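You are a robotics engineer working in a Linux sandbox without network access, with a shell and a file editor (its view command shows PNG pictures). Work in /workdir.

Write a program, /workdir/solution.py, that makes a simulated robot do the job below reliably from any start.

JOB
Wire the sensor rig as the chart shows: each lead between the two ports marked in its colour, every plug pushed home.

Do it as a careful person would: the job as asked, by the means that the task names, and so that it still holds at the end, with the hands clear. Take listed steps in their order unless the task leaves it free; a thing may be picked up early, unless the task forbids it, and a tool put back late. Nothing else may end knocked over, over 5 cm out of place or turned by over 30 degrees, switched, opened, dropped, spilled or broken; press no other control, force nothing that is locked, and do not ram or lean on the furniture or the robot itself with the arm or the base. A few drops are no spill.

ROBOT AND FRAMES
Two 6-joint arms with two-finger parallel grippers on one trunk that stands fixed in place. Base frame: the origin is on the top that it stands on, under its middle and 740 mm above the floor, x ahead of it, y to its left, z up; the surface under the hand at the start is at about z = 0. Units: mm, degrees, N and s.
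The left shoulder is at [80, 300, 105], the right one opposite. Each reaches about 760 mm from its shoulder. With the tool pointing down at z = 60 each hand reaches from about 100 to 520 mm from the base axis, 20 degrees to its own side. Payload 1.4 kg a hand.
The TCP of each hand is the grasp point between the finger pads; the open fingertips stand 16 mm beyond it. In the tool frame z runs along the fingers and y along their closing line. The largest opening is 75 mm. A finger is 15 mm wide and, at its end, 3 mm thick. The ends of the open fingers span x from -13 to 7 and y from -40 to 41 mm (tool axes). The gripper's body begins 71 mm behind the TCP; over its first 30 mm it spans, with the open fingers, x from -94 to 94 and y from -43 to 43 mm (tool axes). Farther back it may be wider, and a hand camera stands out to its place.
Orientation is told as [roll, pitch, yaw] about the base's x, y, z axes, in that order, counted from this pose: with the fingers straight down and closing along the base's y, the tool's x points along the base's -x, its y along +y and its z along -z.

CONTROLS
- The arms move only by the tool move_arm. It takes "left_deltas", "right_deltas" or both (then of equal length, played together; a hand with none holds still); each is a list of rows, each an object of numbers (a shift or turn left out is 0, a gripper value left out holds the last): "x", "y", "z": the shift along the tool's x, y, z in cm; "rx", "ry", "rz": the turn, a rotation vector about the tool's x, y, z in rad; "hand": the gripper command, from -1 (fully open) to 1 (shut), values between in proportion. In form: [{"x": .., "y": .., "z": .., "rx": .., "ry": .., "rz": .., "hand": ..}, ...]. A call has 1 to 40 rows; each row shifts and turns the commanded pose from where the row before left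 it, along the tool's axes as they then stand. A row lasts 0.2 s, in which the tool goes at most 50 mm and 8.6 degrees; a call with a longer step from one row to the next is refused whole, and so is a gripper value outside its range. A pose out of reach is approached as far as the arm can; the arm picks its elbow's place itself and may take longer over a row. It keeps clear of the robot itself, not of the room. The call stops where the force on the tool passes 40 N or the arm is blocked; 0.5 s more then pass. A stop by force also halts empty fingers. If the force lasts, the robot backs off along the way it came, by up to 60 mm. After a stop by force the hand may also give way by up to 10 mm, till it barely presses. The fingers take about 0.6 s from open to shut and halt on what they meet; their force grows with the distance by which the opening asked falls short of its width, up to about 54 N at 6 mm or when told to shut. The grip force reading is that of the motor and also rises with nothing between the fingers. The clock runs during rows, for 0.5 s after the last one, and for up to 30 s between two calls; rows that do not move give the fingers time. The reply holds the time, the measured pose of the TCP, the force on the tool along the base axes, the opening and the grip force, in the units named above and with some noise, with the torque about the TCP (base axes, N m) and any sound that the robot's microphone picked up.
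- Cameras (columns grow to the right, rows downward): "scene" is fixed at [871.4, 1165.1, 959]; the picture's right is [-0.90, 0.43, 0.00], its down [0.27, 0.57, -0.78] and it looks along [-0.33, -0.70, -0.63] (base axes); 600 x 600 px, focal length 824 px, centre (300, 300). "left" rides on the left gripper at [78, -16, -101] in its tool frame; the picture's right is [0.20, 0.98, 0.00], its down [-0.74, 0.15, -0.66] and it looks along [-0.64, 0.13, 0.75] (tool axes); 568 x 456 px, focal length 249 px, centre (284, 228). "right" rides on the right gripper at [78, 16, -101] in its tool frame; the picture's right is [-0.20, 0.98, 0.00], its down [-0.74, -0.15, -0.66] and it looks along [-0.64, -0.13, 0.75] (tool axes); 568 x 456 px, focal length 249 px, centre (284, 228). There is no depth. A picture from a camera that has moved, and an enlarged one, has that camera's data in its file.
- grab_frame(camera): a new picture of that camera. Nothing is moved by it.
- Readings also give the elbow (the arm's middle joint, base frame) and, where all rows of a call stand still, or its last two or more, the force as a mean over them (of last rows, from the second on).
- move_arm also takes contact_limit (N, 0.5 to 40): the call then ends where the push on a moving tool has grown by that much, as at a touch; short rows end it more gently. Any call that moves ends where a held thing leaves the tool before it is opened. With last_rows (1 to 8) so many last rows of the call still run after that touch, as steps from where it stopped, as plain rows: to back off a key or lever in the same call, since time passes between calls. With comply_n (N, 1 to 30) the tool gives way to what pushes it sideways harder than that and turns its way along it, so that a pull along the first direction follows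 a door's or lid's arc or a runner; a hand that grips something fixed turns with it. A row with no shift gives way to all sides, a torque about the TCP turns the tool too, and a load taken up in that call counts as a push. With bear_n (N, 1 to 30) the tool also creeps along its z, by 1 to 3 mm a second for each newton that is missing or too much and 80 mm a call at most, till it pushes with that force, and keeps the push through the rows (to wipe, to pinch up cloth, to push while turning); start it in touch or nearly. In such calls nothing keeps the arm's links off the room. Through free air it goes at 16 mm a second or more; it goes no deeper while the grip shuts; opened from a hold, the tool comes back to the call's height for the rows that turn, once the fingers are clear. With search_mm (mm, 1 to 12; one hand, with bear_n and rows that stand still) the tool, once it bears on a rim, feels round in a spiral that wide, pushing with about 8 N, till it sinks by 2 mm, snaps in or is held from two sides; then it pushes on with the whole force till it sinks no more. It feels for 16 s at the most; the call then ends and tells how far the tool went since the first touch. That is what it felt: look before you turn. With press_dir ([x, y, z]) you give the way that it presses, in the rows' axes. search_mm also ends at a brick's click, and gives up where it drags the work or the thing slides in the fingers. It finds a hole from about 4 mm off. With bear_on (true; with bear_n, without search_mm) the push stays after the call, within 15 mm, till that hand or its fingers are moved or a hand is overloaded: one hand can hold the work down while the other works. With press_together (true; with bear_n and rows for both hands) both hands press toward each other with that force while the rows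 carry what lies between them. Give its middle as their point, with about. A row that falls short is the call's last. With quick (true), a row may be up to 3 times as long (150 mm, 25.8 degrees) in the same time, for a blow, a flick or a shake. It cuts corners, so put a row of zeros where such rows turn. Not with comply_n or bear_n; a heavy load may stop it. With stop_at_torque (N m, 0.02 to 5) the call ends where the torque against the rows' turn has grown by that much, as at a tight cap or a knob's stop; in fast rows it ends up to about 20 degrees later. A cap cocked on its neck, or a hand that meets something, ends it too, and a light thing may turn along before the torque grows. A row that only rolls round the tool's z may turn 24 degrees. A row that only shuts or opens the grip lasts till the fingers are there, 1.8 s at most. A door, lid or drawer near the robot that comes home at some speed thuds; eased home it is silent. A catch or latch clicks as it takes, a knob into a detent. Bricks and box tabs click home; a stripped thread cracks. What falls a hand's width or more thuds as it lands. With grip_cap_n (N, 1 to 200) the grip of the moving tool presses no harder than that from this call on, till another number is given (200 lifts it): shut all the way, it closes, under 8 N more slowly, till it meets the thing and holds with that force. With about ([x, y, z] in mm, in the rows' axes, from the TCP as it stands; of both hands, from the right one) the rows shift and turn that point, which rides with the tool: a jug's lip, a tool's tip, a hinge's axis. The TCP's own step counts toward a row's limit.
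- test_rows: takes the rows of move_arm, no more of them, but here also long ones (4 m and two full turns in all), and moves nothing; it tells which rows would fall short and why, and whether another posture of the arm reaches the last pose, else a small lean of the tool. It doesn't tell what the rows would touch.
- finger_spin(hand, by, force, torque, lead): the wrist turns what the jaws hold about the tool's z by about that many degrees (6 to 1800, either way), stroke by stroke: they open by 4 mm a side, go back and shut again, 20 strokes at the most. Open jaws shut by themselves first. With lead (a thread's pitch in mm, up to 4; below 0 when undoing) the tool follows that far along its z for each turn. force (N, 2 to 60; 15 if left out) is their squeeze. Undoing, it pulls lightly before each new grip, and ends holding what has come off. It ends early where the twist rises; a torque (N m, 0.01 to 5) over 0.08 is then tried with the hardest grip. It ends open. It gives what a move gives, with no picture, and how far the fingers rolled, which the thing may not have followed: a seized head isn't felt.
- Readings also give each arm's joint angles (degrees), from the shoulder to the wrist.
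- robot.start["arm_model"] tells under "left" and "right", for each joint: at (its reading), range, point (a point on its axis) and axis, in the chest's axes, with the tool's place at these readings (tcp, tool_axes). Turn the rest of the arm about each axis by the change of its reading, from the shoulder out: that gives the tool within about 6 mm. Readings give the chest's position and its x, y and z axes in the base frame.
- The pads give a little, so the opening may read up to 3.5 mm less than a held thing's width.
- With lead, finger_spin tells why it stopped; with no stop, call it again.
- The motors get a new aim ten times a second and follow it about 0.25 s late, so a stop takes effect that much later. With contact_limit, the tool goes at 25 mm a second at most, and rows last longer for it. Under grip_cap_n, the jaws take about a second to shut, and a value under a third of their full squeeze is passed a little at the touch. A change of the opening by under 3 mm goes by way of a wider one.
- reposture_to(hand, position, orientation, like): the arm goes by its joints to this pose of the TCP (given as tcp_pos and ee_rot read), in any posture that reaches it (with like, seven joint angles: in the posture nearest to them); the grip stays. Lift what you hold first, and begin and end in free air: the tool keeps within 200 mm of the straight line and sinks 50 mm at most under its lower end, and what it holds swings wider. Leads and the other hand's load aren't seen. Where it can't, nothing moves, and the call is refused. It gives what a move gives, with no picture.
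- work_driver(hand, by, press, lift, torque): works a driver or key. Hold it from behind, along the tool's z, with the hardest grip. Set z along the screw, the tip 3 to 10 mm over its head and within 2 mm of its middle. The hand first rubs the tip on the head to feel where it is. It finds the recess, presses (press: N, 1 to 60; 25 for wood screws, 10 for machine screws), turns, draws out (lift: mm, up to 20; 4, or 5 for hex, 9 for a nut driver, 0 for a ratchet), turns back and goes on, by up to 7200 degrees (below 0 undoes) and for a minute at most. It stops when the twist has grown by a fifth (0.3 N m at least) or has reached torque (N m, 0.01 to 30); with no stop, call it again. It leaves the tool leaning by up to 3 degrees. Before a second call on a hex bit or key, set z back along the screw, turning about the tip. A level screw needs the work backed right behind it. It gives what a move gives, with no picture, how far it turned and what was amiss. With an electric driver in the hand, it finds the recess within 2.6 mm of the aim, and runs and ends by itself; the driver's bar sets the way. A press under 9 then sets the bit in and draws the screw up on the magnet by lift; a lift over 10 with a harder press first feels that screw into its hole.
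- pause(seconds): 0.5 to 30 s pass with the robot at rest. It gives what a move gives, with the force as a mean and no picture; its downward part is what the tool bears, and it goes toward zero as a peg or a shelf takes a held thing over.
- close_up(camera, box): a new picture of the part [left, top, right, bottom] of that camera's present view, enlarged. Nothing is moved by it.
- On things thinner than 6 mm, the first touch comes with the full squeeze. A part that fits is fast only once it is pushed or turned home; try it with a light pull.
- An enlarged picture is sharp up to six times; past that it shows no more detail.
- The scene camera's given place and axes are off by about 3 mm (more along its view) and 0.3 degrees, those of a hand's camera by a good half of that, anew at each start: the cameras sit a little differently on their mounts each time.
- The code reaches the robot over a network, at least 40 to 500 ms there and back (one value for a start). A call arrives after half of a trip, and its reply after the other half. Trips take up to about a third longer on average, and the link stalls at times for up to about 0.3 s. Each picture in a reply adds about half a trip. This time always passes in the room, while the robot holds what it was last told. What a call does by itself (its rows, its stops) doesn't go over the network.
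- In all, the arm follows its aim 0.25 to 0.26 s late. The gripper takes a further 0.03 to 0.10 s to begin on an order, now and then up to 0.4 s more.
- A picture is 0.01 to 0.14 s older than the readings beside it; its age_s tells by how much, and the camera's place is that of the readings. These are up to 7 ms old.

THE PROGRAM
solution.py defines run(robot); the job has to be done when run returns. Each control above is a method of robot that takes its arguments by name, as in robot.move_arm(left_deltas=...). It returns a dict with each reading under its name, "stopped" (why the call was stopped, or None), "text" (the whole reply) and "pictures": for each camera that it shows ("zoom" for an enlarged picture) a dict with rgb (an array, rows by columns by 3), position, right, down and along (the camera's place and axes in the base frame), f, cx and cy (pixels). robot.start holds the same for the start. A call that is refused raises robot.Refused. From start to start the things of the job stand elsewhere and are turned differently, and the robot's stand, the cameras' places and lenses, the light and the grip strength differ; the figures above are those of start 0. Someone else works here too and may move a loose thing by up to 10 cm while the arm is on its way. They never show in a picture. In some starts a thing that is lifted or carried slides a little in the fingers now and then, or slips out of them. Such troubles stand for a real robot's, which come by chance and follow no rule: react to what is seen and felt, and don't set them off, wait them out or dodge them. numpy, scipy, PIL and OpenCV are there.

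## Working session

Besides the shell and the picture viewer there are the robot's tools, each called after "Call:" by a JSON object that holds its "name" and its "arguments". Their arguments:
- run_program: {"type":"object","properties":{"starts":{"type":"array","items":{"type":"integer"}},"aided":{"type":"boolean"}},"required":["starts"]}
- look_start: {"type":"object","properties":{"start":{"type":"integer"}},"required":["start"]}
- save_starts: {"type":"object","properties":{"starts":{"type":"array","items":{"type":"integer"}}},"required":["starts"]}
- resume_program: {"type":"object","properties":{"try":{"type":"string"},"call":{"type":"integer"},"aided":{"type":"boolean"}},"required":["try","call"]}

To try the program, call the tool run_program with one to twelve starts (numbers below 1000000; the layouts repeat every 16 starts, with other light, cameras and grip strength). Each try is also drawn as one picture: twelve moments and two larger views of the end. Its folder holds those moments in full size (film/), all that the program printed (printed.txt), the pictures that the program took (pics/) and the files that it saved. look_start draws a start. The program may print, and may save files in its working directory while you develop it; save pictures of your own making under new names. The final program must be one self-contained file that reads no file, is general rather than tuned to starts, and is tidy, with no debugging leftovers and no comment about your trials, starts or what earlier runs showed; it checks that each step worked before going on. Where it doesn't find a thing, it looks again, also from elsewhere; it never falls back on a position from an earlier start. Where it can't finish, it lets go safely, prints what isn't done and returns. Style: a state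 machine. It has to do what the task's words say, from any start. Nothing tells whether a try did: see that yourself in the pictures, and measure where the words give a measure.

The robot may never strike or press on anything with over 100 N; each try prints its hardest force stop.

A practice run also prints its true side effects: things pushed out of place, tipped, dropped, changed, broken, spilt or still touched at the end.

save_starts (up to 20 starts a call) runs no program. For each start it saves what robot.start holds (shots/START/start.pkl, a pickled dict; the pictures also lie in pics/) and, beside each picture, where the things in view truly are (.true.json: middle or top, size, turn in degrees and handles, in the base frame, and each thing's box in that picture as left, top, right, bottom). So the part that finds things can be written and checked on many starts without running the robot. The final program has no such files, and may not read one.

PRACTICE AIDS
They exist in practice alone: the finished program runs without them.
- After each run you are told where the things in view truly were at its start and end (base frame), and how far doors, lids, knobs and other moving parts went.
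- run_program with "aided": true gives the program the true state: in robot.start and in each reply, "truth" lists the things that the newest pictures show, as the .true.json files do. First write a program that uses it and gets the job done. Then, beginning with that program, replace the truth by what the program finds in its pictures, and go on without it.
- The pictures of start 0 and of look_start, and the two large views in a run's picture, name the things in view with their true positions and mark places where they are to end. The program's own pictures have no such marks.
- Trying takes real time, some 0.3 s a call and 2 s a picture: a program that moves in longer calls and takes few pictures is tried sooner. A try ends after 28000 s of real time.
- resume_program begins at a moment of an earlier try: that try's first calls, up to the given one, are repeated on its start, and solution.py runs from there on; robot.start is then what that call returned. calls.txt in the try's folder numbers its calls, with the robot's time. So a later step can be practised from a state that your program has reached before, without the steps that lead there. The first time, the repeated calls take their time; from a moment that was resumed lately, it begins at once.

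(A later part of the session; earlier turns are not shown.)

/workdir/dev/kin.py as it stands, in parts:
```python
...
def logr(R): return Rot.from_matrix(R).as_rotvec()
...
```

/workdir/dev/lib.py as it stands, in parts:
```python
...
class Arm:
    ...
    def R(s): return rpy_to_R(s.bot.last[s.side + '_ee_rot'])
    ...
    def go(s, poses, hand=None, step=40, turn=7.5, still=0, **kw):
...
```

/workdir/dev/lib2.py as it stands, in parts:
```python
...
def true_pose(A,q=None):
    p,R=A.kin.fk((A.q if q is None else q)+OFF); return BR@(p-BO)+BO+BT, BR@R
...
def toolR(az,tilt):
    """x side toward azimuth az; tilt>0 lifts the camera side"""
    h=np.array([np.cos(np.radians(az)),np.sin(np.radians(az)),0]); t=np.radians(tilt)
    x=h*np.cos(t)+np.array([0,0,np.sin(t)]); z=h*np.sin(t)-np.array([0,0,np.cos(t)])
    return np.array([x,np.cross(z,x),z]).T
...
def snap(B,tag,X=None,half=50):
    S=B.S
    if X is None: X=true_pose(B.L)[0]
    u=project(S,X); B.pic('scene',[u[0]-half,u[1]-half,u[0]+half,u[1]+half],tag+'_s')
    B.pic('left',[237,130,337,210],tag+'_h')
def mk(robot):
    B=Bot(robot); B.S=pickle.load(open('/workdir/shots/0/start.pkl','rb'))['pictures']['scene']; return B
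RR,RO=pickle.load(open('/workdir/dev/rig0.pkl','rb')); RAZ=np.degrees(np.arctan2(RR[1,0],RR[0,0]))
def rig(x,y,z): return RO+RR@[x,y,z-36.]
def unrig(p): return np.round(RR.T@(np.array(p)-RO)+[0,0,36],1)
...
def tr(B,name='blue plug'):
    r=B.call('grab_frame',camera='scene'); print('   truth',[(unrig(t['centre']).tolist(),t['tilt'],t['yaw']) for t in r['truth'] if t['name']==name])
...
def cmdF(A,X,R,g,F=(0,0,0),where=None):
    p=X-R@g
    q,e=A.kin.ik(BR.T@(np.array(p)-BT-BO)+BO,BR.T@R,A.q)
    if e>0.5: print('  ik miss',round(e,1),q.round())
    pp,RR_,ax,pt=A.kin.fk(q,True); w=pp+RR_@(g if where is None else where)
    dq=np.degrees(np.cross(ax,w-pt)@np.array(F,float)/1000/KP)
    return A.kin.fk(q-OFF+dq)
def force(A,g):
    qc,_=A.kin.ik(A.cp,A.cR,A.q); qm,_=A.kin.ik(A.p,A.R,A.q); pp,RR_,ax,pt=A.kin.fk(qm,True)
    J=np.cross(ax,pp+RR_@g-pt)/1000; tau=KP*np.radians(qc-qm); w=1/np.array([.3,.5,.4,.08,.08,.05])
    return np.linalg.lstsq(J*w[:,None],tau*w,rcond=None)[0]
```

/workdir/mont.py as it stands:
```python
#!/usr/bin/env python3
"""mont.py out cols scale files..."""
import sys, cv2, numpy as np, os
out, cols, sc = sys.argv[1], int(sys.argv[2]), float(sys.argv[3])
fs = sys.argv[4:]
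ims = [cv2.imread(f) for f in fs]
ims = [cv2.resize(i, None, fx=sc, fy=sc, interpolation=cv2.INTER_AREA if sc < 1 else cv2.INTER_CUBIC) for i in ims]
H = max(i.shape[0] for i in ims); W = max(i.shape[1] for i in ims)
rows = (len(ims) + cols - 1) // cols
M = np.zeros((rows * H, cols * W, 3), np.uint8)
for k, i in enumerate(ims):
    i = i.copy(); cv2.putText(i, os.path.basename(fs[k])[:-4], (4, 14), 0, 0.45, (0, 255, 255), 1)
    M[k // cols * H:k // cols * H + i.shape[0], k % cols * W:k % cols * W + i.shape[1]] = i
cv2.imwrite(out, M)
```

View /workdir/v/a.png

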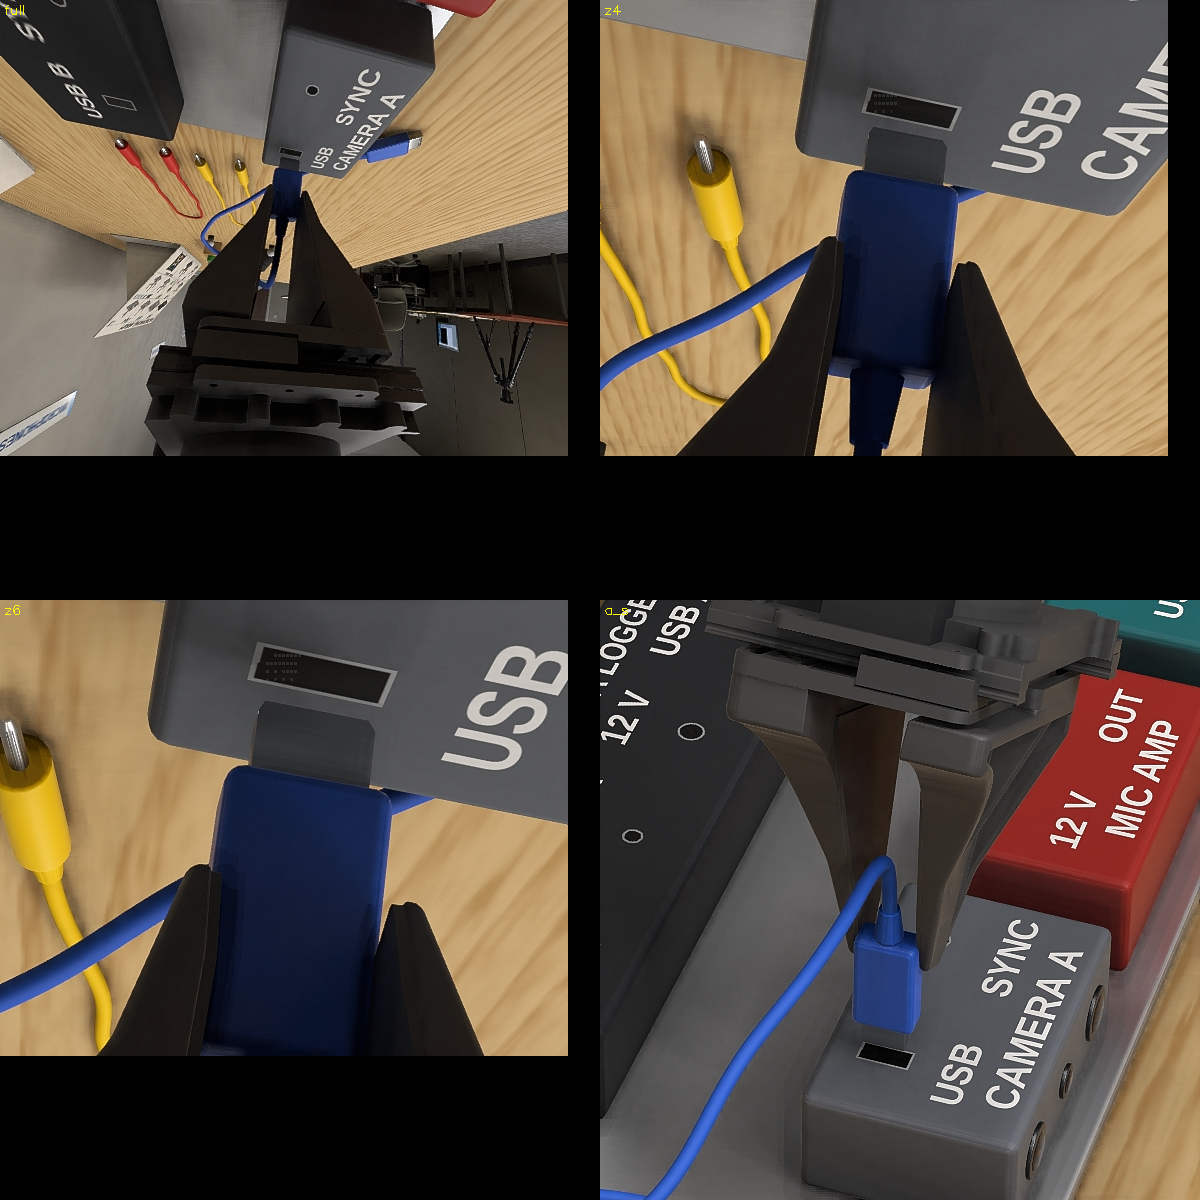

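```bash
cd /workdir; ls; ls runs; cat dev/kin.py dev/lib.py dev/lib2.py; cat b.sh
```

```text
__pycache__
b.sh
dev
kin.py
mont.py
pics
runs
shots
solution.py
start0
v
002_start10
003_start0
004_start0
005_start0
005_start16
006_start0
007_start0
008_start0
009_start0
010_start0
011_start0
012_start0
013_start0
014_start0
import numpy as np
from scipy.spatial.transform import Rotation as Rot
R0 = np.diag([-1.0, 1.0, -1.0])
def rv(v): return Rot.from_rotvec(np.asarray(v, float)).as_matrix()
def logr(R): return Rot.from_matrix(R).as_rotvec()
def rpy_to_R(rpy): return Rot.from_euler('xyz', rpy, degrees=True).as_matrix() @ R0
def R_to_rpy(R): return Rot.from_matrix(R @ R0).as_euler('xyz', degrees=True)
def axrot(a, t):
    c, s = np.cos(t), np.sin(t); x, y, z = a; C = 1 - c
    return np.array([[c+x*x*C, x*y*C-z*s, x*z*C+y*s],[y*x*C+z*s, c+y*y*C, y*z*C-x*s],[z*x*C-y*s, z*y*C+x*s, c+z*z*C]])
IDX = [0, 1, 3, 4, 5, 6]
class Kin:
    def __init__(s, m, chest=(0, 0, 105.0)):
        s.at = np.array(m['at'])[IDX]
        a = np.array(m['axis'])[IDX]; s.axis = a / np.linalg.norm(a, axis=1)[:, None]
        s.point = np.array(m['point'])[IDX] + chest
        s.range = np.array(m['range'])[IDX]
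        s.tcp = np.array(m['tcp']) + chest
        U, _, V = np.linalg.svd(np.array(m['tool_axes']).T); s.R = U @ V
    def fk(s, q, full=False):
        R = np.eye(3); t = np.zeros(3); ax = []; pt = []
        for i in range(6):
            ax.append(R @ s.axis[i]); pt.append(R @ s.point[i] + t)
            Ri = axrot(s.axis[i], np.radians(q[i] - s.at[i]))
            t = t + R @ (s.point[i] - Ri @ s.point[i]); R = R @ Ri
        p = R @ s.tcp + t; R = R @ s.R
        return (p, R, np.array(ax), np.array(pt)) if full else (p, R)
    def ik(s, p, R, q0, margin=0.0, iters=60):
        q = np.array(q0, float)
        for _ in range(iters):
            pp, RR, ax, pt = s.fk(q, True)
            e = np.r_[p - pp, 150 * logr(R @ RR.T)]
            if np.linalg.norm(e) < 0.05: break
            J = np.vstack([np.cross(ax, pp - pt).T, 150 * ax.T])
            dq = J.T @ np.linalg.solve(J @ J.T + 25 * np.eye(6), e)
            dq *= min(1, 0.4 / max(1e-9, np.abs(dq).max()))
            q = np.clip(q + np.degrees(dq), s.range[:, 0] + margin, s.range[:, 1] - margin)
        return q, np.linalg.norm(e)
import pickle, os
class Arm:
    def __init__(s, bot, side):
        s.bot, s.side = bot, side
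        s.kin = Kin(bot.robot.start['arm_model'][side]) if 'arm_model' in bot.robot.start else Kin(pickle.load(open('/workdir/shots/0/start.pkl','rb'))['arm_model'][side])
        s.sync()
    def sync(s): s.cp, s.cR = s.p.copy(), s.R.copy()
    @property
    def p(s): return np.array(s.bot.last[s.side + '_tcp_pos'])
    @property
    def R(s): return rpy_to_R(s.bot.last[s.side + '_ee_rot'])
    @property
    def q(s): return np.array(s.bot.last[s.side + '_joint angles'])[IDX]
    @property
    def F(s): return np.array(s.bot.last[s.side + '_contact_force'])
    @property
    def opening(s): return s.bot.last[s.side + '_opening']
    def rows_to(s, poses, step=40, turn=7.5):
        rows = []; p, R = s.cp, s.cR
        for (p1, R1) in poses:
            p1 = np.array(p1, float)
            w = logr(R.T @ R1); n = int(max(1, np.ceil(np.linalg.norm(p1 - p) / step), np.ceil(np.degrees(np.linalg.norm(w)) / turn)))
            for k in range(n):
                d = (R @ rv(w * k / n)).T @ (p1 - p) / n / 10
                rows.append(dict(x=d[0], y=d[1], z=d[2], rx=w[0] / n, ry=w[1] / n, rz=w[2] / n))
            p, R = p1, R1
        return [{k: float(v) for k, v in r.items()} for r in rows], p, R
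    def go(s, poses, hand=None, step=40, turn=7.5, still=0, **kw):
        rows, p, R = s.rows_to(poses, step, turn)
        rows += [{'x':0.0} for _ in range(still)]
        if hand is not None: rows[0]['hand'] = hand
        for i in range(0, len(rows), 40):
            r = s.bot.call('move_arm', **{s.side + '_deltas': rows[i:i + 40]}, **kw)
            short = [k for k in r if 'out of reach' in k]
            if r['stopped'] or short:
                print('  !', s.side, r['stopped'], [r[k] for k in short]); s.sync(); return r
        s.cp, s.cR = p, R
        return r
    def gojoint(s, q1, **kw):
        q0, _ = s.kin.ik(s.cp, s.cR, s.q); q1 = np.array(q1, float)
        n = int(max(1, np.abs(q1 - q0).max() / 5))
        return s.go([s.kin.fk(q0 + (q1 - q0) * (k + 1) / n) for k in range(n)], **kw)
    def hand(s, v, **kw):
        return s.bot.call('move_arm', **{s.side + '_deltas': [{'hand': v}]}, **kw)
    def show(s, tag=''):
        L = s.bot.last
        print(f"{tag} t={L['time_s']} p={s.p} err={np.round(s.p-s.cp,1)} rerr={np.round(np.degrees(logr(s.R@s.cR.T)),1)} F={s.F} o={s.opening} g={L[s.side+'_grip_force']} q={s.q}")
class Bot:
    def __init__(s, robot):
        s.robot = robot; s.last = robot.start; s.n = 0
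        s.L, s.R = Arm(s, 'left'), Arm(s, 'right')
    def call(s, name, **kw):
        r = getattr(s.robot, name)(**kw)
        if 'left_tcp_pos' in r: s.last = r
        return r
    def pic(s, cam, box=None, tag=None):
        r = s.call('grab_frame', camera=cam) if box is None else s.call('close_up', camera=cam, box=[float(b) for b in box])
        P = dict(r['pictures'][cam if box is None else 'zoom']); P['cam'] = cam
        P['state'] = {k: v for k, v in s.last.items() if k not in ('pictures', 'text', 'arm_model', cam)}
        P['truth'] = r.get('truth')
        if tag:
            import cv2
            pickle.dump(P, open(f'{tag}.pkl', 'wb')); cv2.imwrite(f'{tag}.png', P['rgb'][..., ::-1])
        return P
def project(P, X):
    d = np.asarray(X, float) - P['position']
    z = d @ P['along']
    return np.stack([P['cx'] + P['f'] * (d @ P['right']) / z, P['cy'] + P['f'] * (d @ P['down']) / z], -1)
def unit(v): v = np.asarray(v, float); return v / np.linalg.norm(v)
OFF=np.array([0.91,0.64,-0.25,0.05,0.25,2.44]); BT=np.array([-5.01,1.43,-2.27]); BR=rv(np.radians([0.24,-1.01,1.05])); BO=np.array([366,190,36.])
def true_pose(A,q=None):
    p,R=A.kin.fk((A.q if q is None else q)+OFF); return BR@(p-BO)+BO+BT, BR@R
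def cmd(A,p,R):
    q,e=A.kin.ik(BR.T@(np.array(p)-BT-BO)+BO,BR.T@R,A.q)
    if e>0.5: print('  ik miss',round(e,1),q.round())
    return A.kin.fk(q-OFF)
def toolR(az,tilt):
    """x side toward azimuth az; tilt>0 lifts the camera side"""
    h=np.array([np.cos(np.radians(az)),np.sin(np.radians(az)),0]); t=np.radians(tilt)
    x=h*np.cos(t)+np.array([0,0,np.sin(t)]); z=h*np.sin(t)-np.array([0,0,np.cos(t)])
    return np.array([x,np.cross(z,x),z]).T
def width(mm): return float(np.clip(1-mm/37.5,-1,1))
def snap(B,tag,X=None,half=50):
    S=B.S
    if X is None: X=true_pose(B.L)[0]
    u=project(S,X); B.pic('scene',[u[0]-half,u[1]-half,u[0]+half,u[1]+half],tag+'_s')
    B.pic('left',[237,130,337,210],tag+'_h')
def mk(robot):
    B=Bot(robot); B.S=pickle.load(open('/workdir/shots/0/start.pkl','rb'))['pictures']['scene']; return B
RR,RO=pickle.load(open('/workdir/dev/rig0.pkl','rb')); RAZ=np.degrees(np.arctan2(RR[1,0],RR[0,0]))
def rig(x,y,z): return RO+RR@[x,y,z-36.]
def unrig(p): return np.round(RR.T@(np.array(p)-RO)+[0,0,36],1)
def hv(az): return np.array([np.cos(np.radians(az)),np.sin(np.radians(az)),0])
def tr(B,name='blue plug'):
    r=B.call('grab_frame',camera='scene'); print('   truth',[(unrig(t['centre']).tolist(),t['tilt'],t['yaw']) for t in r['truth'] if t['name']==name])
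KP=np.array([80,80,80,10,10,10.])
def cmdF(A,X,R,g,F=(0,0,0),where=None):
    p=X-R@g
    q,e=A.kin.ik(BR.T@(np.array(p)-BT-BO)+BO,BR.T@R,A.q)
    if e>0.5: print('  ik miss',round(e,1),q.round())
    pp,RR_,ax,pt=A.kin.fk(q,True); w=pp+RR_@(g if where is None else where)
    dq=np.degrees(np.cross(ax,w-pt)@np.array(F,float)/1000/KP)
    return A.kin.fk(q-OFF+dq)
def force(A,g):
    qc,_=A.kin.ik(A.cp,A.cR,A.q); qm,_=A.kin.ik(A.p,A.R,A.q); pp,RR_,ax,pt=A.kin.fk(qm,True)
    J=np.cross(ax,pp+RR_@g-pt)/1000; tau=KP*np.radians(qc-qm); w=1/np.array([.3,.5,.4,.08,.08,.05])
    return np.linalg.lstsq(J*w[:,None],tau*w,rcond=None)[0]
#!/bin/bash
# build an experiment: b.sh file
cd /workdir; cat dev/kin.py dev/lib.py "$@" > solution.py; python3 -m py_compile solution.py && echo built
```

```bash
cd /workdir; cat dev/an.py; ls dev; tail -5 runs/014_start0/calls.txt; cat runs/014_start0/printed.txt | tail -40; sed -n '/^def run/,$p' solution.py
```

```text
import numpy as np, pickle, cv2, json, sys
sys.path.insert(0,'/workdir/dev')
from kin import *
np.set_printoptions(precision=2, suppress=True, linewidth=160)
def load(f): return pickle.load(open(f,'rb'))
def unit(v): v=np.asarray(v,float); return v/np.linalg.norm(v)
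def project(P, X):
    d = np.asarray(X, float) - P['position']; z = d @ P['along']
    return np.stack([P['cx'] + P['f'] * (d @ P['right']) / z, P['cy'] + P['f'] * (d @ P['down']) / z], -1)
def ray(P,u): return P['along']+(u[0]-P['cx'])/P['f']*P['right']+(u[1]-P['cy'])/P['f']*P['down']
def onz(P,u,z): d=ray(P,u); return P['position']+d*(z-P['position'][2])/d[2]
def ortho(P,o,ex,ey,xs,ys):
    X=o+xs[None,:,None]*ex+ys[:,None,None]*ey
    u=project(P,X).astype(np.float32)-0.5
    return cv2.remap(P['rgb'],u[...,0],u[...,1],cv2.INTER_LINEAR)
from scipy.optimize import least_squares
def camR(P):
    U,_,V=np.linalg.svd(np.array([P['right'],P['down'],P['along']]).T); return U@V
def withpose(P,R,t):
    Q=dict(P); Q['position']=np.array(t,float); Q['right'],Q['down'],Q['along']=R.T; return Q
def pnp(P,X,u,loss=1.0):
    R,t=camR(P),np.array(P['position'],float)
    f=lambda x:(project(withpose(P,rv(x[:3]/200)@R,t+x[3:]),X)-u).ravel()
    r=least_squares(f,np.zeros(6),loss='cauchy',f_scale=loss)
    return withpose(P,rv(r.x[:3]/200)@R,t+r.x[3:]), np.linalg.norm(r.fun.reshape(-1,2),axis=1)
PORTS=np.array([(x,45) for x in (-120,-72,-24,24,72,120)]+[(x,-49) for x in (-132,-84,-24,24,84,132)],float)
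from scipy.spatial.distance import cdist
class SiftRig:
    def __init__(s,T,res=0.25):
        s.res=res; s.xs=np.arange(-180,180,res); s.ys=np.arange(110,-110,-res); s.sift=cv2.SIFT_create(3000)
        m=np.zeros(T.shape[:2],np.uint8); m[90:330,125:1300]=1; m[590:805,110:1325]=1
        k,s.d=s.sift.detectAndCompute(T.min(2),m); s.b=np.array([p.pt for p in k])
    def __call__(s,Q,RR,o,thrs=(30,4,2)):
        for thr in thrs:
            I=ortho(Q,o,RR[:,0],RR[:,1],s.xs,s.ys)
            kI,dI=s.sift.detectAndCompute(I.min(2),None)
            a=np.array([p.pt for p in kI])
            D=cdist(dI,s.d)+1e4*(cdist(a,s.b)>thr/s.res)
            j=D.argmin(1); ok=D.min(1)<250; a=a[ok]; b=s.b[j[ok]]
            H,m=cv2.findHomography(a,b,cv2.RANSAC,3); m=m.ravel()>0; a=a[m]; b=b[m]
            w=lambda p:o+(s.xs[0]+p[:,:1]*s.res)*RR[:,0]+(s.ys[0]-p[:,1:]*s.res)*RR[:,1]
            Q,e=pnp(Q,w(b),project(Q,w(a)))
        return Q,e
T0.png
an.py
e1.py
e2.py
e3.py
e4.py
e5.py
e6.py
gen_cal.py
kin.py
lib.py
lib2.py
rig0.pkl
rigs.pkl
t_cal.py
t_cal2.py
t_reach.py
t_rig.py
85 101.5 s grab_frame
86 102.1 s close_up
87 102.6 s close_up
88 103.2 s close_up
89 103.7 s close_up
hover t=100.6 p=[422.9 312.2  83.9] err=[ 0.2 -0.6  2.4] rerr=[-0.5 -0.1 -0.1] F=[0.8 0.3 0.9] o=15.9 g=54.0 q=[  4.2   7.2 108.   42.3 113.3  41.9]
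   truth [([-140.5, -47.8, 69.0], 1, -45.0), ([-157.6, -121.3, 8.0], 79, -104.0)]
def run(robot):
    B = mk(robot); L = B.L
    tip=np.array([11.2,0,38.4]); R=toolR(RAZ,-33)
    at=lambda X,F=(0,0,0): cmdF(L,X,R,tip,F)
    p,R1=true_pose(L)
    L.go([cmd(L,p+[0,0,30],R1),at(rig(-132,-49,55)),at(rig(-132,-49,40))],still=3); L.show('hover'); tr(B)
    B.pic('left',None,'full'); B.pic('left',[213,125,355,239],'z4'); B.pic('left',[237,140,332,216],'z6'); snap(B,'a')
```

```bash
cd /workdir; cat dev/e6.py | head -60; python3 mont.py v/a.png 2 1 runs/014_start0/full.png runs/014_start0/z4.png runs/014_start0/z6.png runs/014_start0/a_s.png; cat shots/0/pics/*scene.true.json | head -60
```

```text
def run(robot):
    B = mk(robot); L = B.L
    L.hand(-1)
    T=[('blue',[380,481,5],-108,[-100,10]),('yellow',[531,371,5.5],-127,[-170,-25]),('red',[584,321,6],-133,[-175,-35]),('purple',[206,29,5],14,[80,0]),('green',[117,141,7],43,[40,10])]
    for name,c,az,(a,t) in T:
        c=np.array(c,float)
        for k,(aa,tt) in enumerate(((a,t),)):
            R=toolR(aa,tt); g=np.array([10,0,50.])
            L.go([cmd(L,c-R@g+[0,0,60],R)]); L.go([cmd(L,c-R@g,R)],still=2); L.show(name)
            P=B.pic('left',None,f'{name}_full')
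            p,R1=true_pose(L); Q=dict(P)
            Rc=R1@L.R.T; Q['position']=p+Rc@(P['position']-L.p)
            for n in ('right','down','along'): Q[n]=Rc@P[n]
            u=project(Q,c); B.pic('left',[u[0]-71,u[1]-57,u[0]+71,u[1]+57],f'{name}')
            L.go([cmd(L,c-R@g+[0,0,60],R)])
{"time_s": 0.0, "things": [{"name": "blue lead", "centre": [433.0, 585.0, 3.0], "corners": [[386.0, 502.0, 5.0], [425.0, 490.0, 5.0], [471.0, 651.0, 2.0], [439.0, 663.0, 2.0]], "top_z": 5.0, "box": [379, 456, 438, 563]}, {"name": "blue plug", "centre": [380.0, 481.0, 5.0], "size": [17.0, 10.0, 49.0], "yaw": -18.0, "tilt": 90, "foot_top_z": [0.0, 10.0], "box": [395, 432, 410, 458]}, {"name": "blue plug", "centre": [418.0, 469.0, 5.0], "size": [17.0, 10.0, 49.0], "yaw": -18.0, "tilt": 90, "foot_top_z": [0.0, 10.0], "box": [369, 434, 384, 461]}, {"name": "yellow lead", "centre": [617.0, 454.0, 3.0], "corners": [[546.0, 391.0, 5.0], [578.0, 367.0, 5.0], [675.0, 508.0, 2.0], [652.0, 529.0, 2.0]], "top_z": 6.0, "box": [223, 436, 278, 539]}, {"name": "yellow plug", "centre": [531.0, 371.0, 6.0], "size": [11.0, 11.0, 54.0], "yaw": -37.0, "tilt": 90, "foot_top_z": [0.0, 11.0], "box": [275, 414, 286, 441]}, {"name": "yellow plug", "centre": [563.0, 347.0, 6.0], "size": [11.0, 11.0, 54.0], "yaw": -37.0, "tilt": 90, "foot_top_z": [0.0, 11.0], "box": [250, 411, 261, 438]}, {"name": "red lead", "centre": [678.0, 392.0, 3.0], "corners": [[599.0, 338.0, 6.0], [628.0, 310.0, 6.0], [745.0, 439.0, 2.0], [721.0, 459.0, 2.0]], "top_z": 6.0, "box": [159, 421, 232, 520]}, {"name": "red plug", "centre": [584.0, 321.0, 6.0], "size": [12.0, 12.0, 50.0], "yaw": -43.0, "tilt": 90, "foot_top_z": [0.0, 12.0], "box": [229, 405, 244, 428]}, {"name": "red plug", "centre": [613.0, 294.0, 6.0], "size": [12.0, 12.0,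 50.0], "yaw": -43.0, "tilt": 90, "foot_top_z": [0.0, 12.0], "box": [205, 399, 220, 422]}, {"name": "green lead", "centre": [10.0, 70.0, 3.0], "corners": [[-37.0, 5.0, 2.0], [92.0, 119.0, 7.0], [65.0, 148.0, 7.0], [-55.0, 28.0, 2.0]], "top_z": 8.0, "box": [433, 237, 471, 268]}, {"name": "green plug", "centre": [90.0, 171.0, 7.0], "size": [14.0, 14.0, 70.0], "yaw": -47.0, "tilt": 90, "foot_top_z": [0.0, 14.0], "box": [444, 268, 456, 291]}, {"name": "green plug", "centre": [117.0, 141.0, 7.0], "size": [14.0, 14.0, 70.0], "yaw": -47.0, "tilt": 90, "foot_top_z": [0.0, 14.0], "box": [423, 263, 436, 286]}, {"name": "purple lead", "centre": [98.0, -18.0, 3.0], "corners": [[24.0, -52.0, 2.0], [193.0, -16.0, 5.0], [184.0, 23.0, 5.0], [17.0, -27.0, 2.0]], "top_z": 5.0, "box": [355, 214, 418, 251]}, {"name": "purple plug", "centre": [206.0, 29.0, 5.0], "size": [17.0, 10.0, 49.0], "yaw": -76.0, "tilt": 90, "foot_top_z": [0.0, 10.0], "box": [348, 250, 370, 262]}, {"name": "purple plug", "centre": [215.0, -10.0, 5.0], "size": [17.0, 10.0, 49.0], "yaw": -76.0, "tilt": 90, "foot_top_z": [0.0, 10.0], "box": [338, 241, 355, 247]}, {"name": "orange lead", "centre": [145.0, -150.0, 3.0], "corners": [[86.0, -206.0, 2.0], [234.0, -117.0, 5.0], [212.0, -83.0, 5.0], [71.0, -184.0, 2.0]], "top_z": 6.0, "box": [337, 197, 366, 223]}]}
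```

View /workdir/v/a.png

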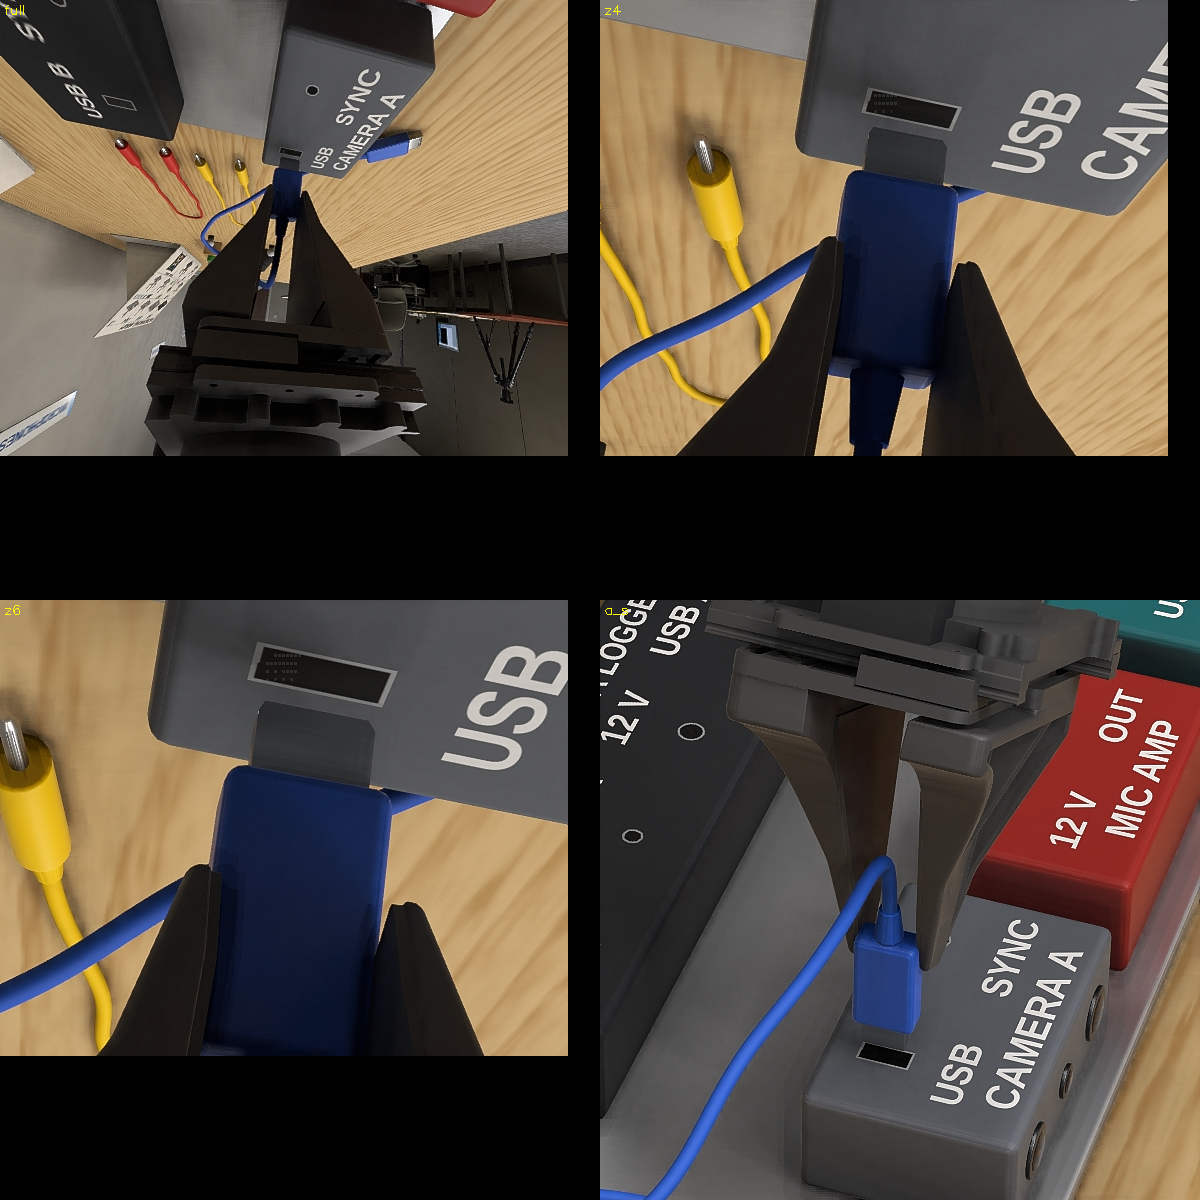

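View /workdir/start0/pics/000_scene.png

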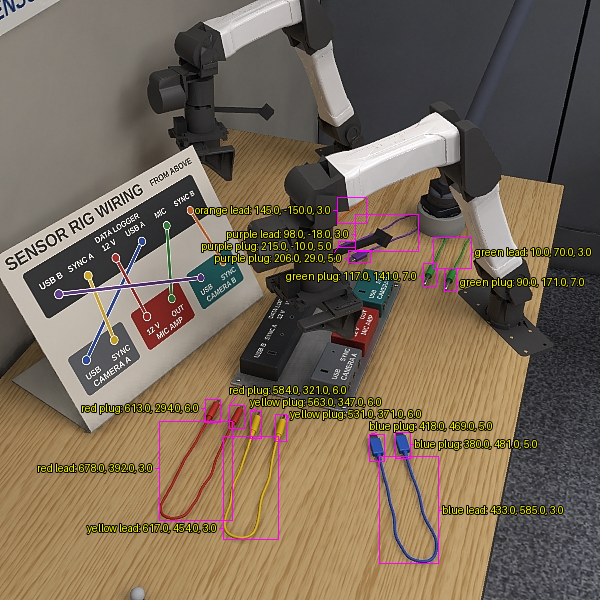

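```bash
cd /workdir; cat > dev/e7.py <<'E'
def run(robot):
    B = mk(robot); L = B.L
    tip=np.array([11.2,0,38.4]); R=toolR(RAZ,-33)
    at=lambda X,F=(0,0,0): cmdF(L,X,R,tip,F)
    L.cp,L.cR=at(rig(-132,-49,40))
    def st(tag,r=None):
        p,R1=true_pose(L); print(tag,'tip',unrig(p+R1@tip),'Fd',force(L,tip).round(1),'F',L.F,'o',L.opening, {k:v for k,v in (r or {}).items() if 'sound' in k or 'heard' in k or k=='stopped'})
    st('start')
    for k,dx in enumerate((0,2,4,6)):
        L.go([at(rig(-132+dx,-49,40))],still=2); st('up')
        L.go([at(rig(-132+dx,-49,30))],step=3,still=2); st('down')
        r=L.go([at(rig(-132+dx,-49,30),(0,0,-3))],step=3,still=2); st('3N',r); tr(B)
        snap(B,f'a{k}',rig(-132,-49,45),40)
    print(r['text'])
E
./b.sh dev/lib2.py dev/e7.py
```

```text
built
```

Call:
{"name": "resume_program", "arguments": {"try": "runs/014_start0", "call": 85, "aided": true}}

```text
start 0: the program ran to its end; ended at 131 s after 24 calls; force stops 0; side effects: blue lead a is still touched; picture: runs/015_start0/film.png
truly, at the start (base frame, mm): blue lead middle [433.0, 585.0, 3.0]; blue plug middle [380.0, 481.0, 5.0], turned -18.0 degrees; blue plug middle [418.0, 469.0, 5.0], turned -18.0 degrees; yellow lead middle [617.0, 454.0, 3.0]; yellow plug middle [531.0, 371.0, 6.0], turned -37.0 degrees; yellow plug middle [563.0, 347.0, 6.0], turned -37.0 degrees; red lead middle [678.0, 392.0, 3.0]; red plug middle [584.0, 321.0, 6.0], turned -43.0 degrees; red plug middle [613.0, 294.0, 6.0], turned -43.0 degrees; green lead middle [10.0, 70.0, 3.0]; green plug middle [90.0, 171.0, 7.0], turned -47.0 degrees; green plug middle [117.0, 141.0, 7.0], turned -47.0 degrees; purple lead middle [98.0, -18.0, 3.0]; purple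 plug middle [206.0, 29.0, 5.0], turned -76.0 degrees; purple plug middle [215.0, -10.0, 5.0], turned -76.0 degrees; orange lead middle [145.0, -150.0, 3.0]
truly, at the end (base frame, mm): blue lead middle [493.0, 354.0, 69.0]; blue plug middle [427.0, 320.0, 64.0], turned -45.0 degrees; blue plug middle [392.0, 384.0, 7.0], turned -110.0 degrees; yellow lead middle [617.0, 454.0, 3.0]; yellow plug middle [531.0, 371.0, 6.0], turned -37.0 degrees; yellow plug middle [563.0, 347.0, 6.0], turned -37.0 degrees; red lead middle [678.0, 392.0, 3.0]; red plug middle [584.0, 321.0, 6.0], turned -43.0 degrees; red plug middle [613.0, 294.0, 6.0], turned -43.0 degrees; green lead middle [10.0, 70.0, 3.0]; green plug middle [90.0, 171.0, 7.0], turned -47.0 degrees; green plug middle [117.0, 141.0, 7.0], turned -47.0 degrees; purple lead middle [98.0, -18.0, 3.0]; purple plug middle [206.0, 29.0, 5.0], turned -76.0 degrees; wiring chart middle [654.0, 73.0, 133.0], turned -152.0 degrees
start tip [-131.7  -48.1   42.6] Fd [ 0.6  0.5 -1.3] F [ 0.3 -0.2  0.5] o 15.9 {}
up tip [-131.7  -48.1   42.6] Fd [ 0.6  0.5 -1.3] F [0.7 0.3 0.9] o 15.9 {}
down tip [-131.3  -47.5   36.3] Fd [ 1.6  1.  -3.5] F [-0.9 -0.2  2.4] o 15.9 {}
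3N tip [-131.1  -47.8   34.9] Fd [ 1.   0.7 -5.4] F [-0.5  0.4  4. ] o 15.9 {'stopped': None}
   truth [([-139.1, -47.8, 62.0], 1, -45.0), ([-156.9, -120.6, 7.0], 83, -107.0)]
up tip [-130.4  -49.9   39.9] Fd [-0.1 -0.1  0.4] F [ 4.8 -1.1  1.2] o 15.9 {}
down tip [-130.9  -48.4   35.3] Fd [ 1.2  0.6 -2.8] F [ 0.8 -0.3  3.1] o 15.9 {}
3N tip [-130.   -48.6   34.3] Fd [ 0.9  0.5 -5.3] F [0.8 0.3 3.1] o 15.9 {'stopped': None}
   truth [([-139.1, -47.8, 62.0], 1, -45.0), ([-156.9, -120.6, 7.0], 83, -108.0)]
up tip [-128.9  -50.2   39.3] Fd [-0.3 -0.4  0.8] F [ 0.2 -0.2 -1.2] o 15.9 {}
down tip [-129.2  -49.8   37.1] Fd [ 1.8  0.7 -4.2] F [1.9 0.1 4.4] o 15.9 {}
3N tip [-129.8  -48.2   34.8] Fd [ 0.4  0.2 -4.7] F [1.1 0.  4.4] o 15.9 {'stopped': None}
   truth [([-138.4, -48.5, 62.0], 2, -45.0), ([-156.9, -120.6, 7.0], 83, -109.0)]
up tip [-125.7  -51.6   38.9] Fd [-0.1 -0.3  0.7] F [-1.1 -0.1 -1.3] o 15.9 {}
down tip [-126.6  -50.6   37.4] Fd [ 1.7  0.6 -3.8] F [ 0.5 -0.3  3.7] o 15.9 {}
3N tip [-127.   -50.4   36.8] Fd [ 1.2  0.4 -6. ] F [-1.5  0.2  5.4] o 15.9 {'stopped': None}
   truth [([-135.6, -50.0, 64.0], 2, -45.0), ([-156.2, -119.9, 7.0], 83, -110.0)]
time_s: 129.7
left_tcp_pos: [417.5, 310.0, 78.2]
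left_ee_rot: [1.3, -32.8, 42.1]
left_contact_force: [-1.5, 0.2, 5.4]
left_mean force: [-1.03, -0.09, 5.98]
left_wrist_torque: [0.02, 0.05, 0.01]
left_opening: 15.9
left_grip_force: 54.4
left_joint angles: [5.0, 6.1, 0.0, 110.8, 40.4, 114.3, 42.6]
left_elbow: [108.6, 295.9, 365.8]
right_tcp_pos: [389.0, -221.0, 126.9]
right_ee_rot: [-0.1, 1.1, 0.4]
right_contact_force: [0.0, 0.0, 0.0]
right_mean force: [-0.04, -0.21, -0.16]
right_wrist_torque: [-0.02, -0.01, 0.0]
right_opening: 75.4
right_grip_force: 0.1
right_joint angles: [12.0, 25.8, 0.0, 72.6, 82.7, 89.8, 11.6]
right_elbow: [190.0, -273.6, 343.3]
left joints allow a turn about the tool's z of: [170.0, -70.0]
chest position: [-0.0, 0.1, 105.2]
chest axes: [[1.0, 0.0, 0.0001], [0.0, 1.0, 0.0001], [-0.0001, -0.0001, 1.0]]
```

```bash
cd /workdir; R=runs/015_start0; python3 mont.py v/a.png 4 0.7 $R/a0_h.png $R/a1_h.png $R/a2_h.png $R/a3_h.png $R/a0_s.png $R/a1_s.png $R/a2_s.png $R/a3_s.png
```

```text
(no output)
```

View /workdir/v/a.png

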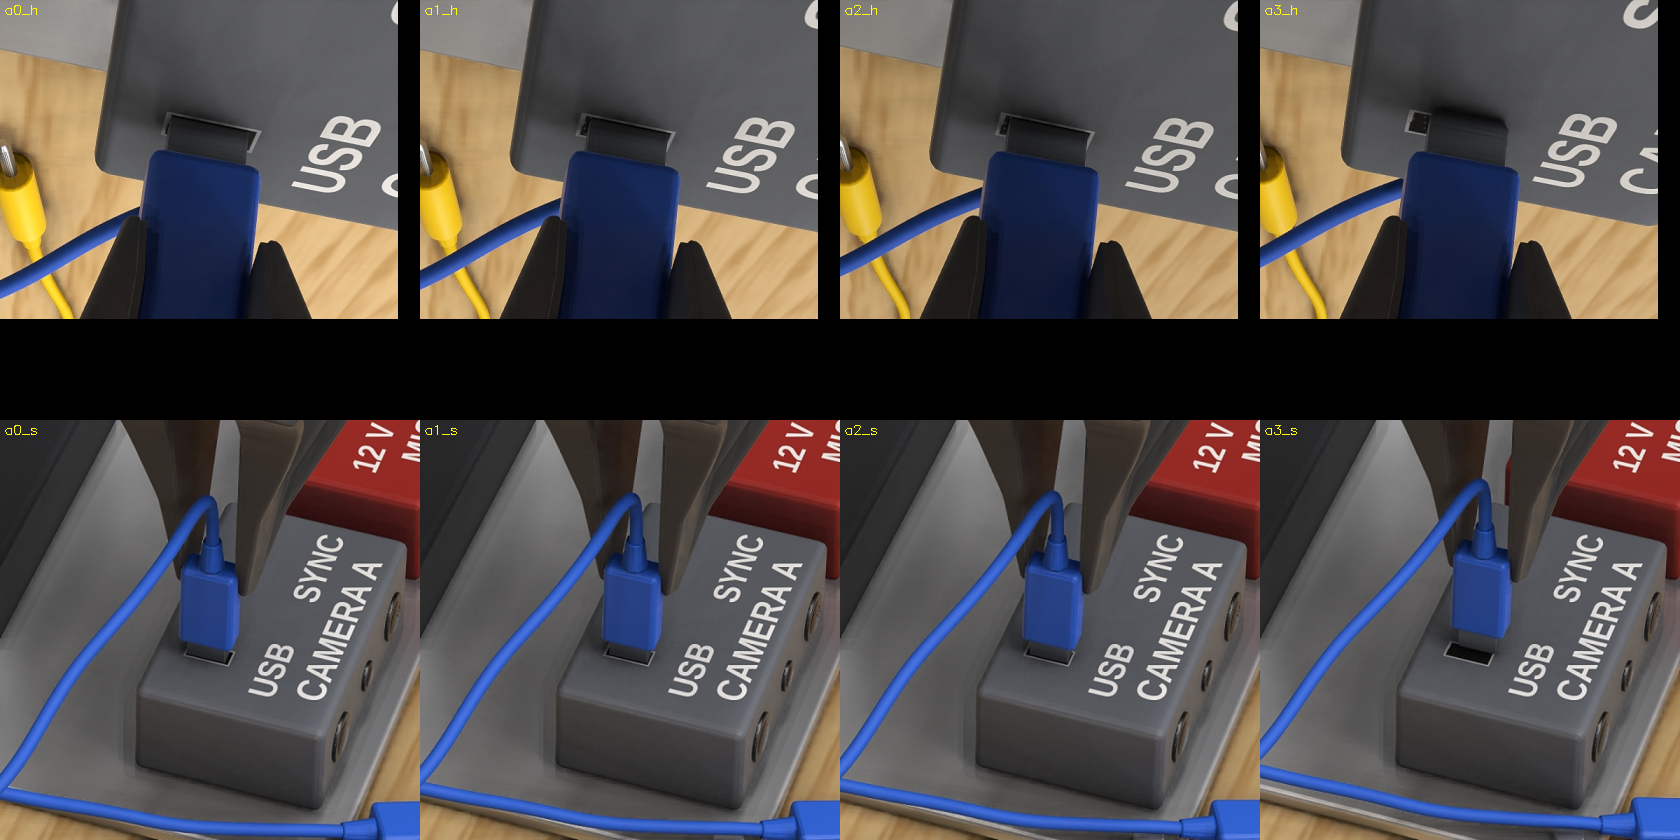

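```bash
cd /workdir; cat > dev/e7.py <<'E'
def run(robot):
    B = mk(robot); L = B.L
    tip=np.array([11.2,0,38.4]); R=toolR(RAZ,-33)
    at=lambda X,F=(0,0,0): cmdF(L,X,R,tip,F)
    L.cp,L.cR=at(rig(-132,-49,40))
    std=None
    def st(tag,r=None):
        p,R1=true_pose(L); print(tag,'tip',unrig(p+R1@tip),'rot',np.degrees(RR.T@logr(R1@R.T)).round(1),'Fd',force(L,tip).round(1),'F',L.F,'o',L.opening, {k:v for k,v in (r or {}).items() if k=='stopped' and v or not (k.startswith(('left','right','chest')) or k in('time_s','text','pictures','stopped','truth'))})
    st('start')
    L.go([at(rig(-132,-49,30))],step=3,still=2); st('down')
    for k,f in enumerate((3,6,9,12,15,20,25)):
        r=L.go([at(rig(-132,-49,28),(0,0,-f))],step=5,still=2); st(f'{f}N',r)
        if f in (9,15,25): snap(B,f'a{f}',rig(-132,-49,45),40)
    tr(B)
    for k,f in enumerate((10,0,-2,-4,-6,-8,-10,-13)):
        r=L.go([at(rig(-132,-49,27),(0,0,-f))],step=5,still=2); st(f'{f}N',r)
    snap(B,f'a0',rig(-132,-49,45),40)
E
./b.sh dev/lib2.py dev/e7.py
```

```text
built
```

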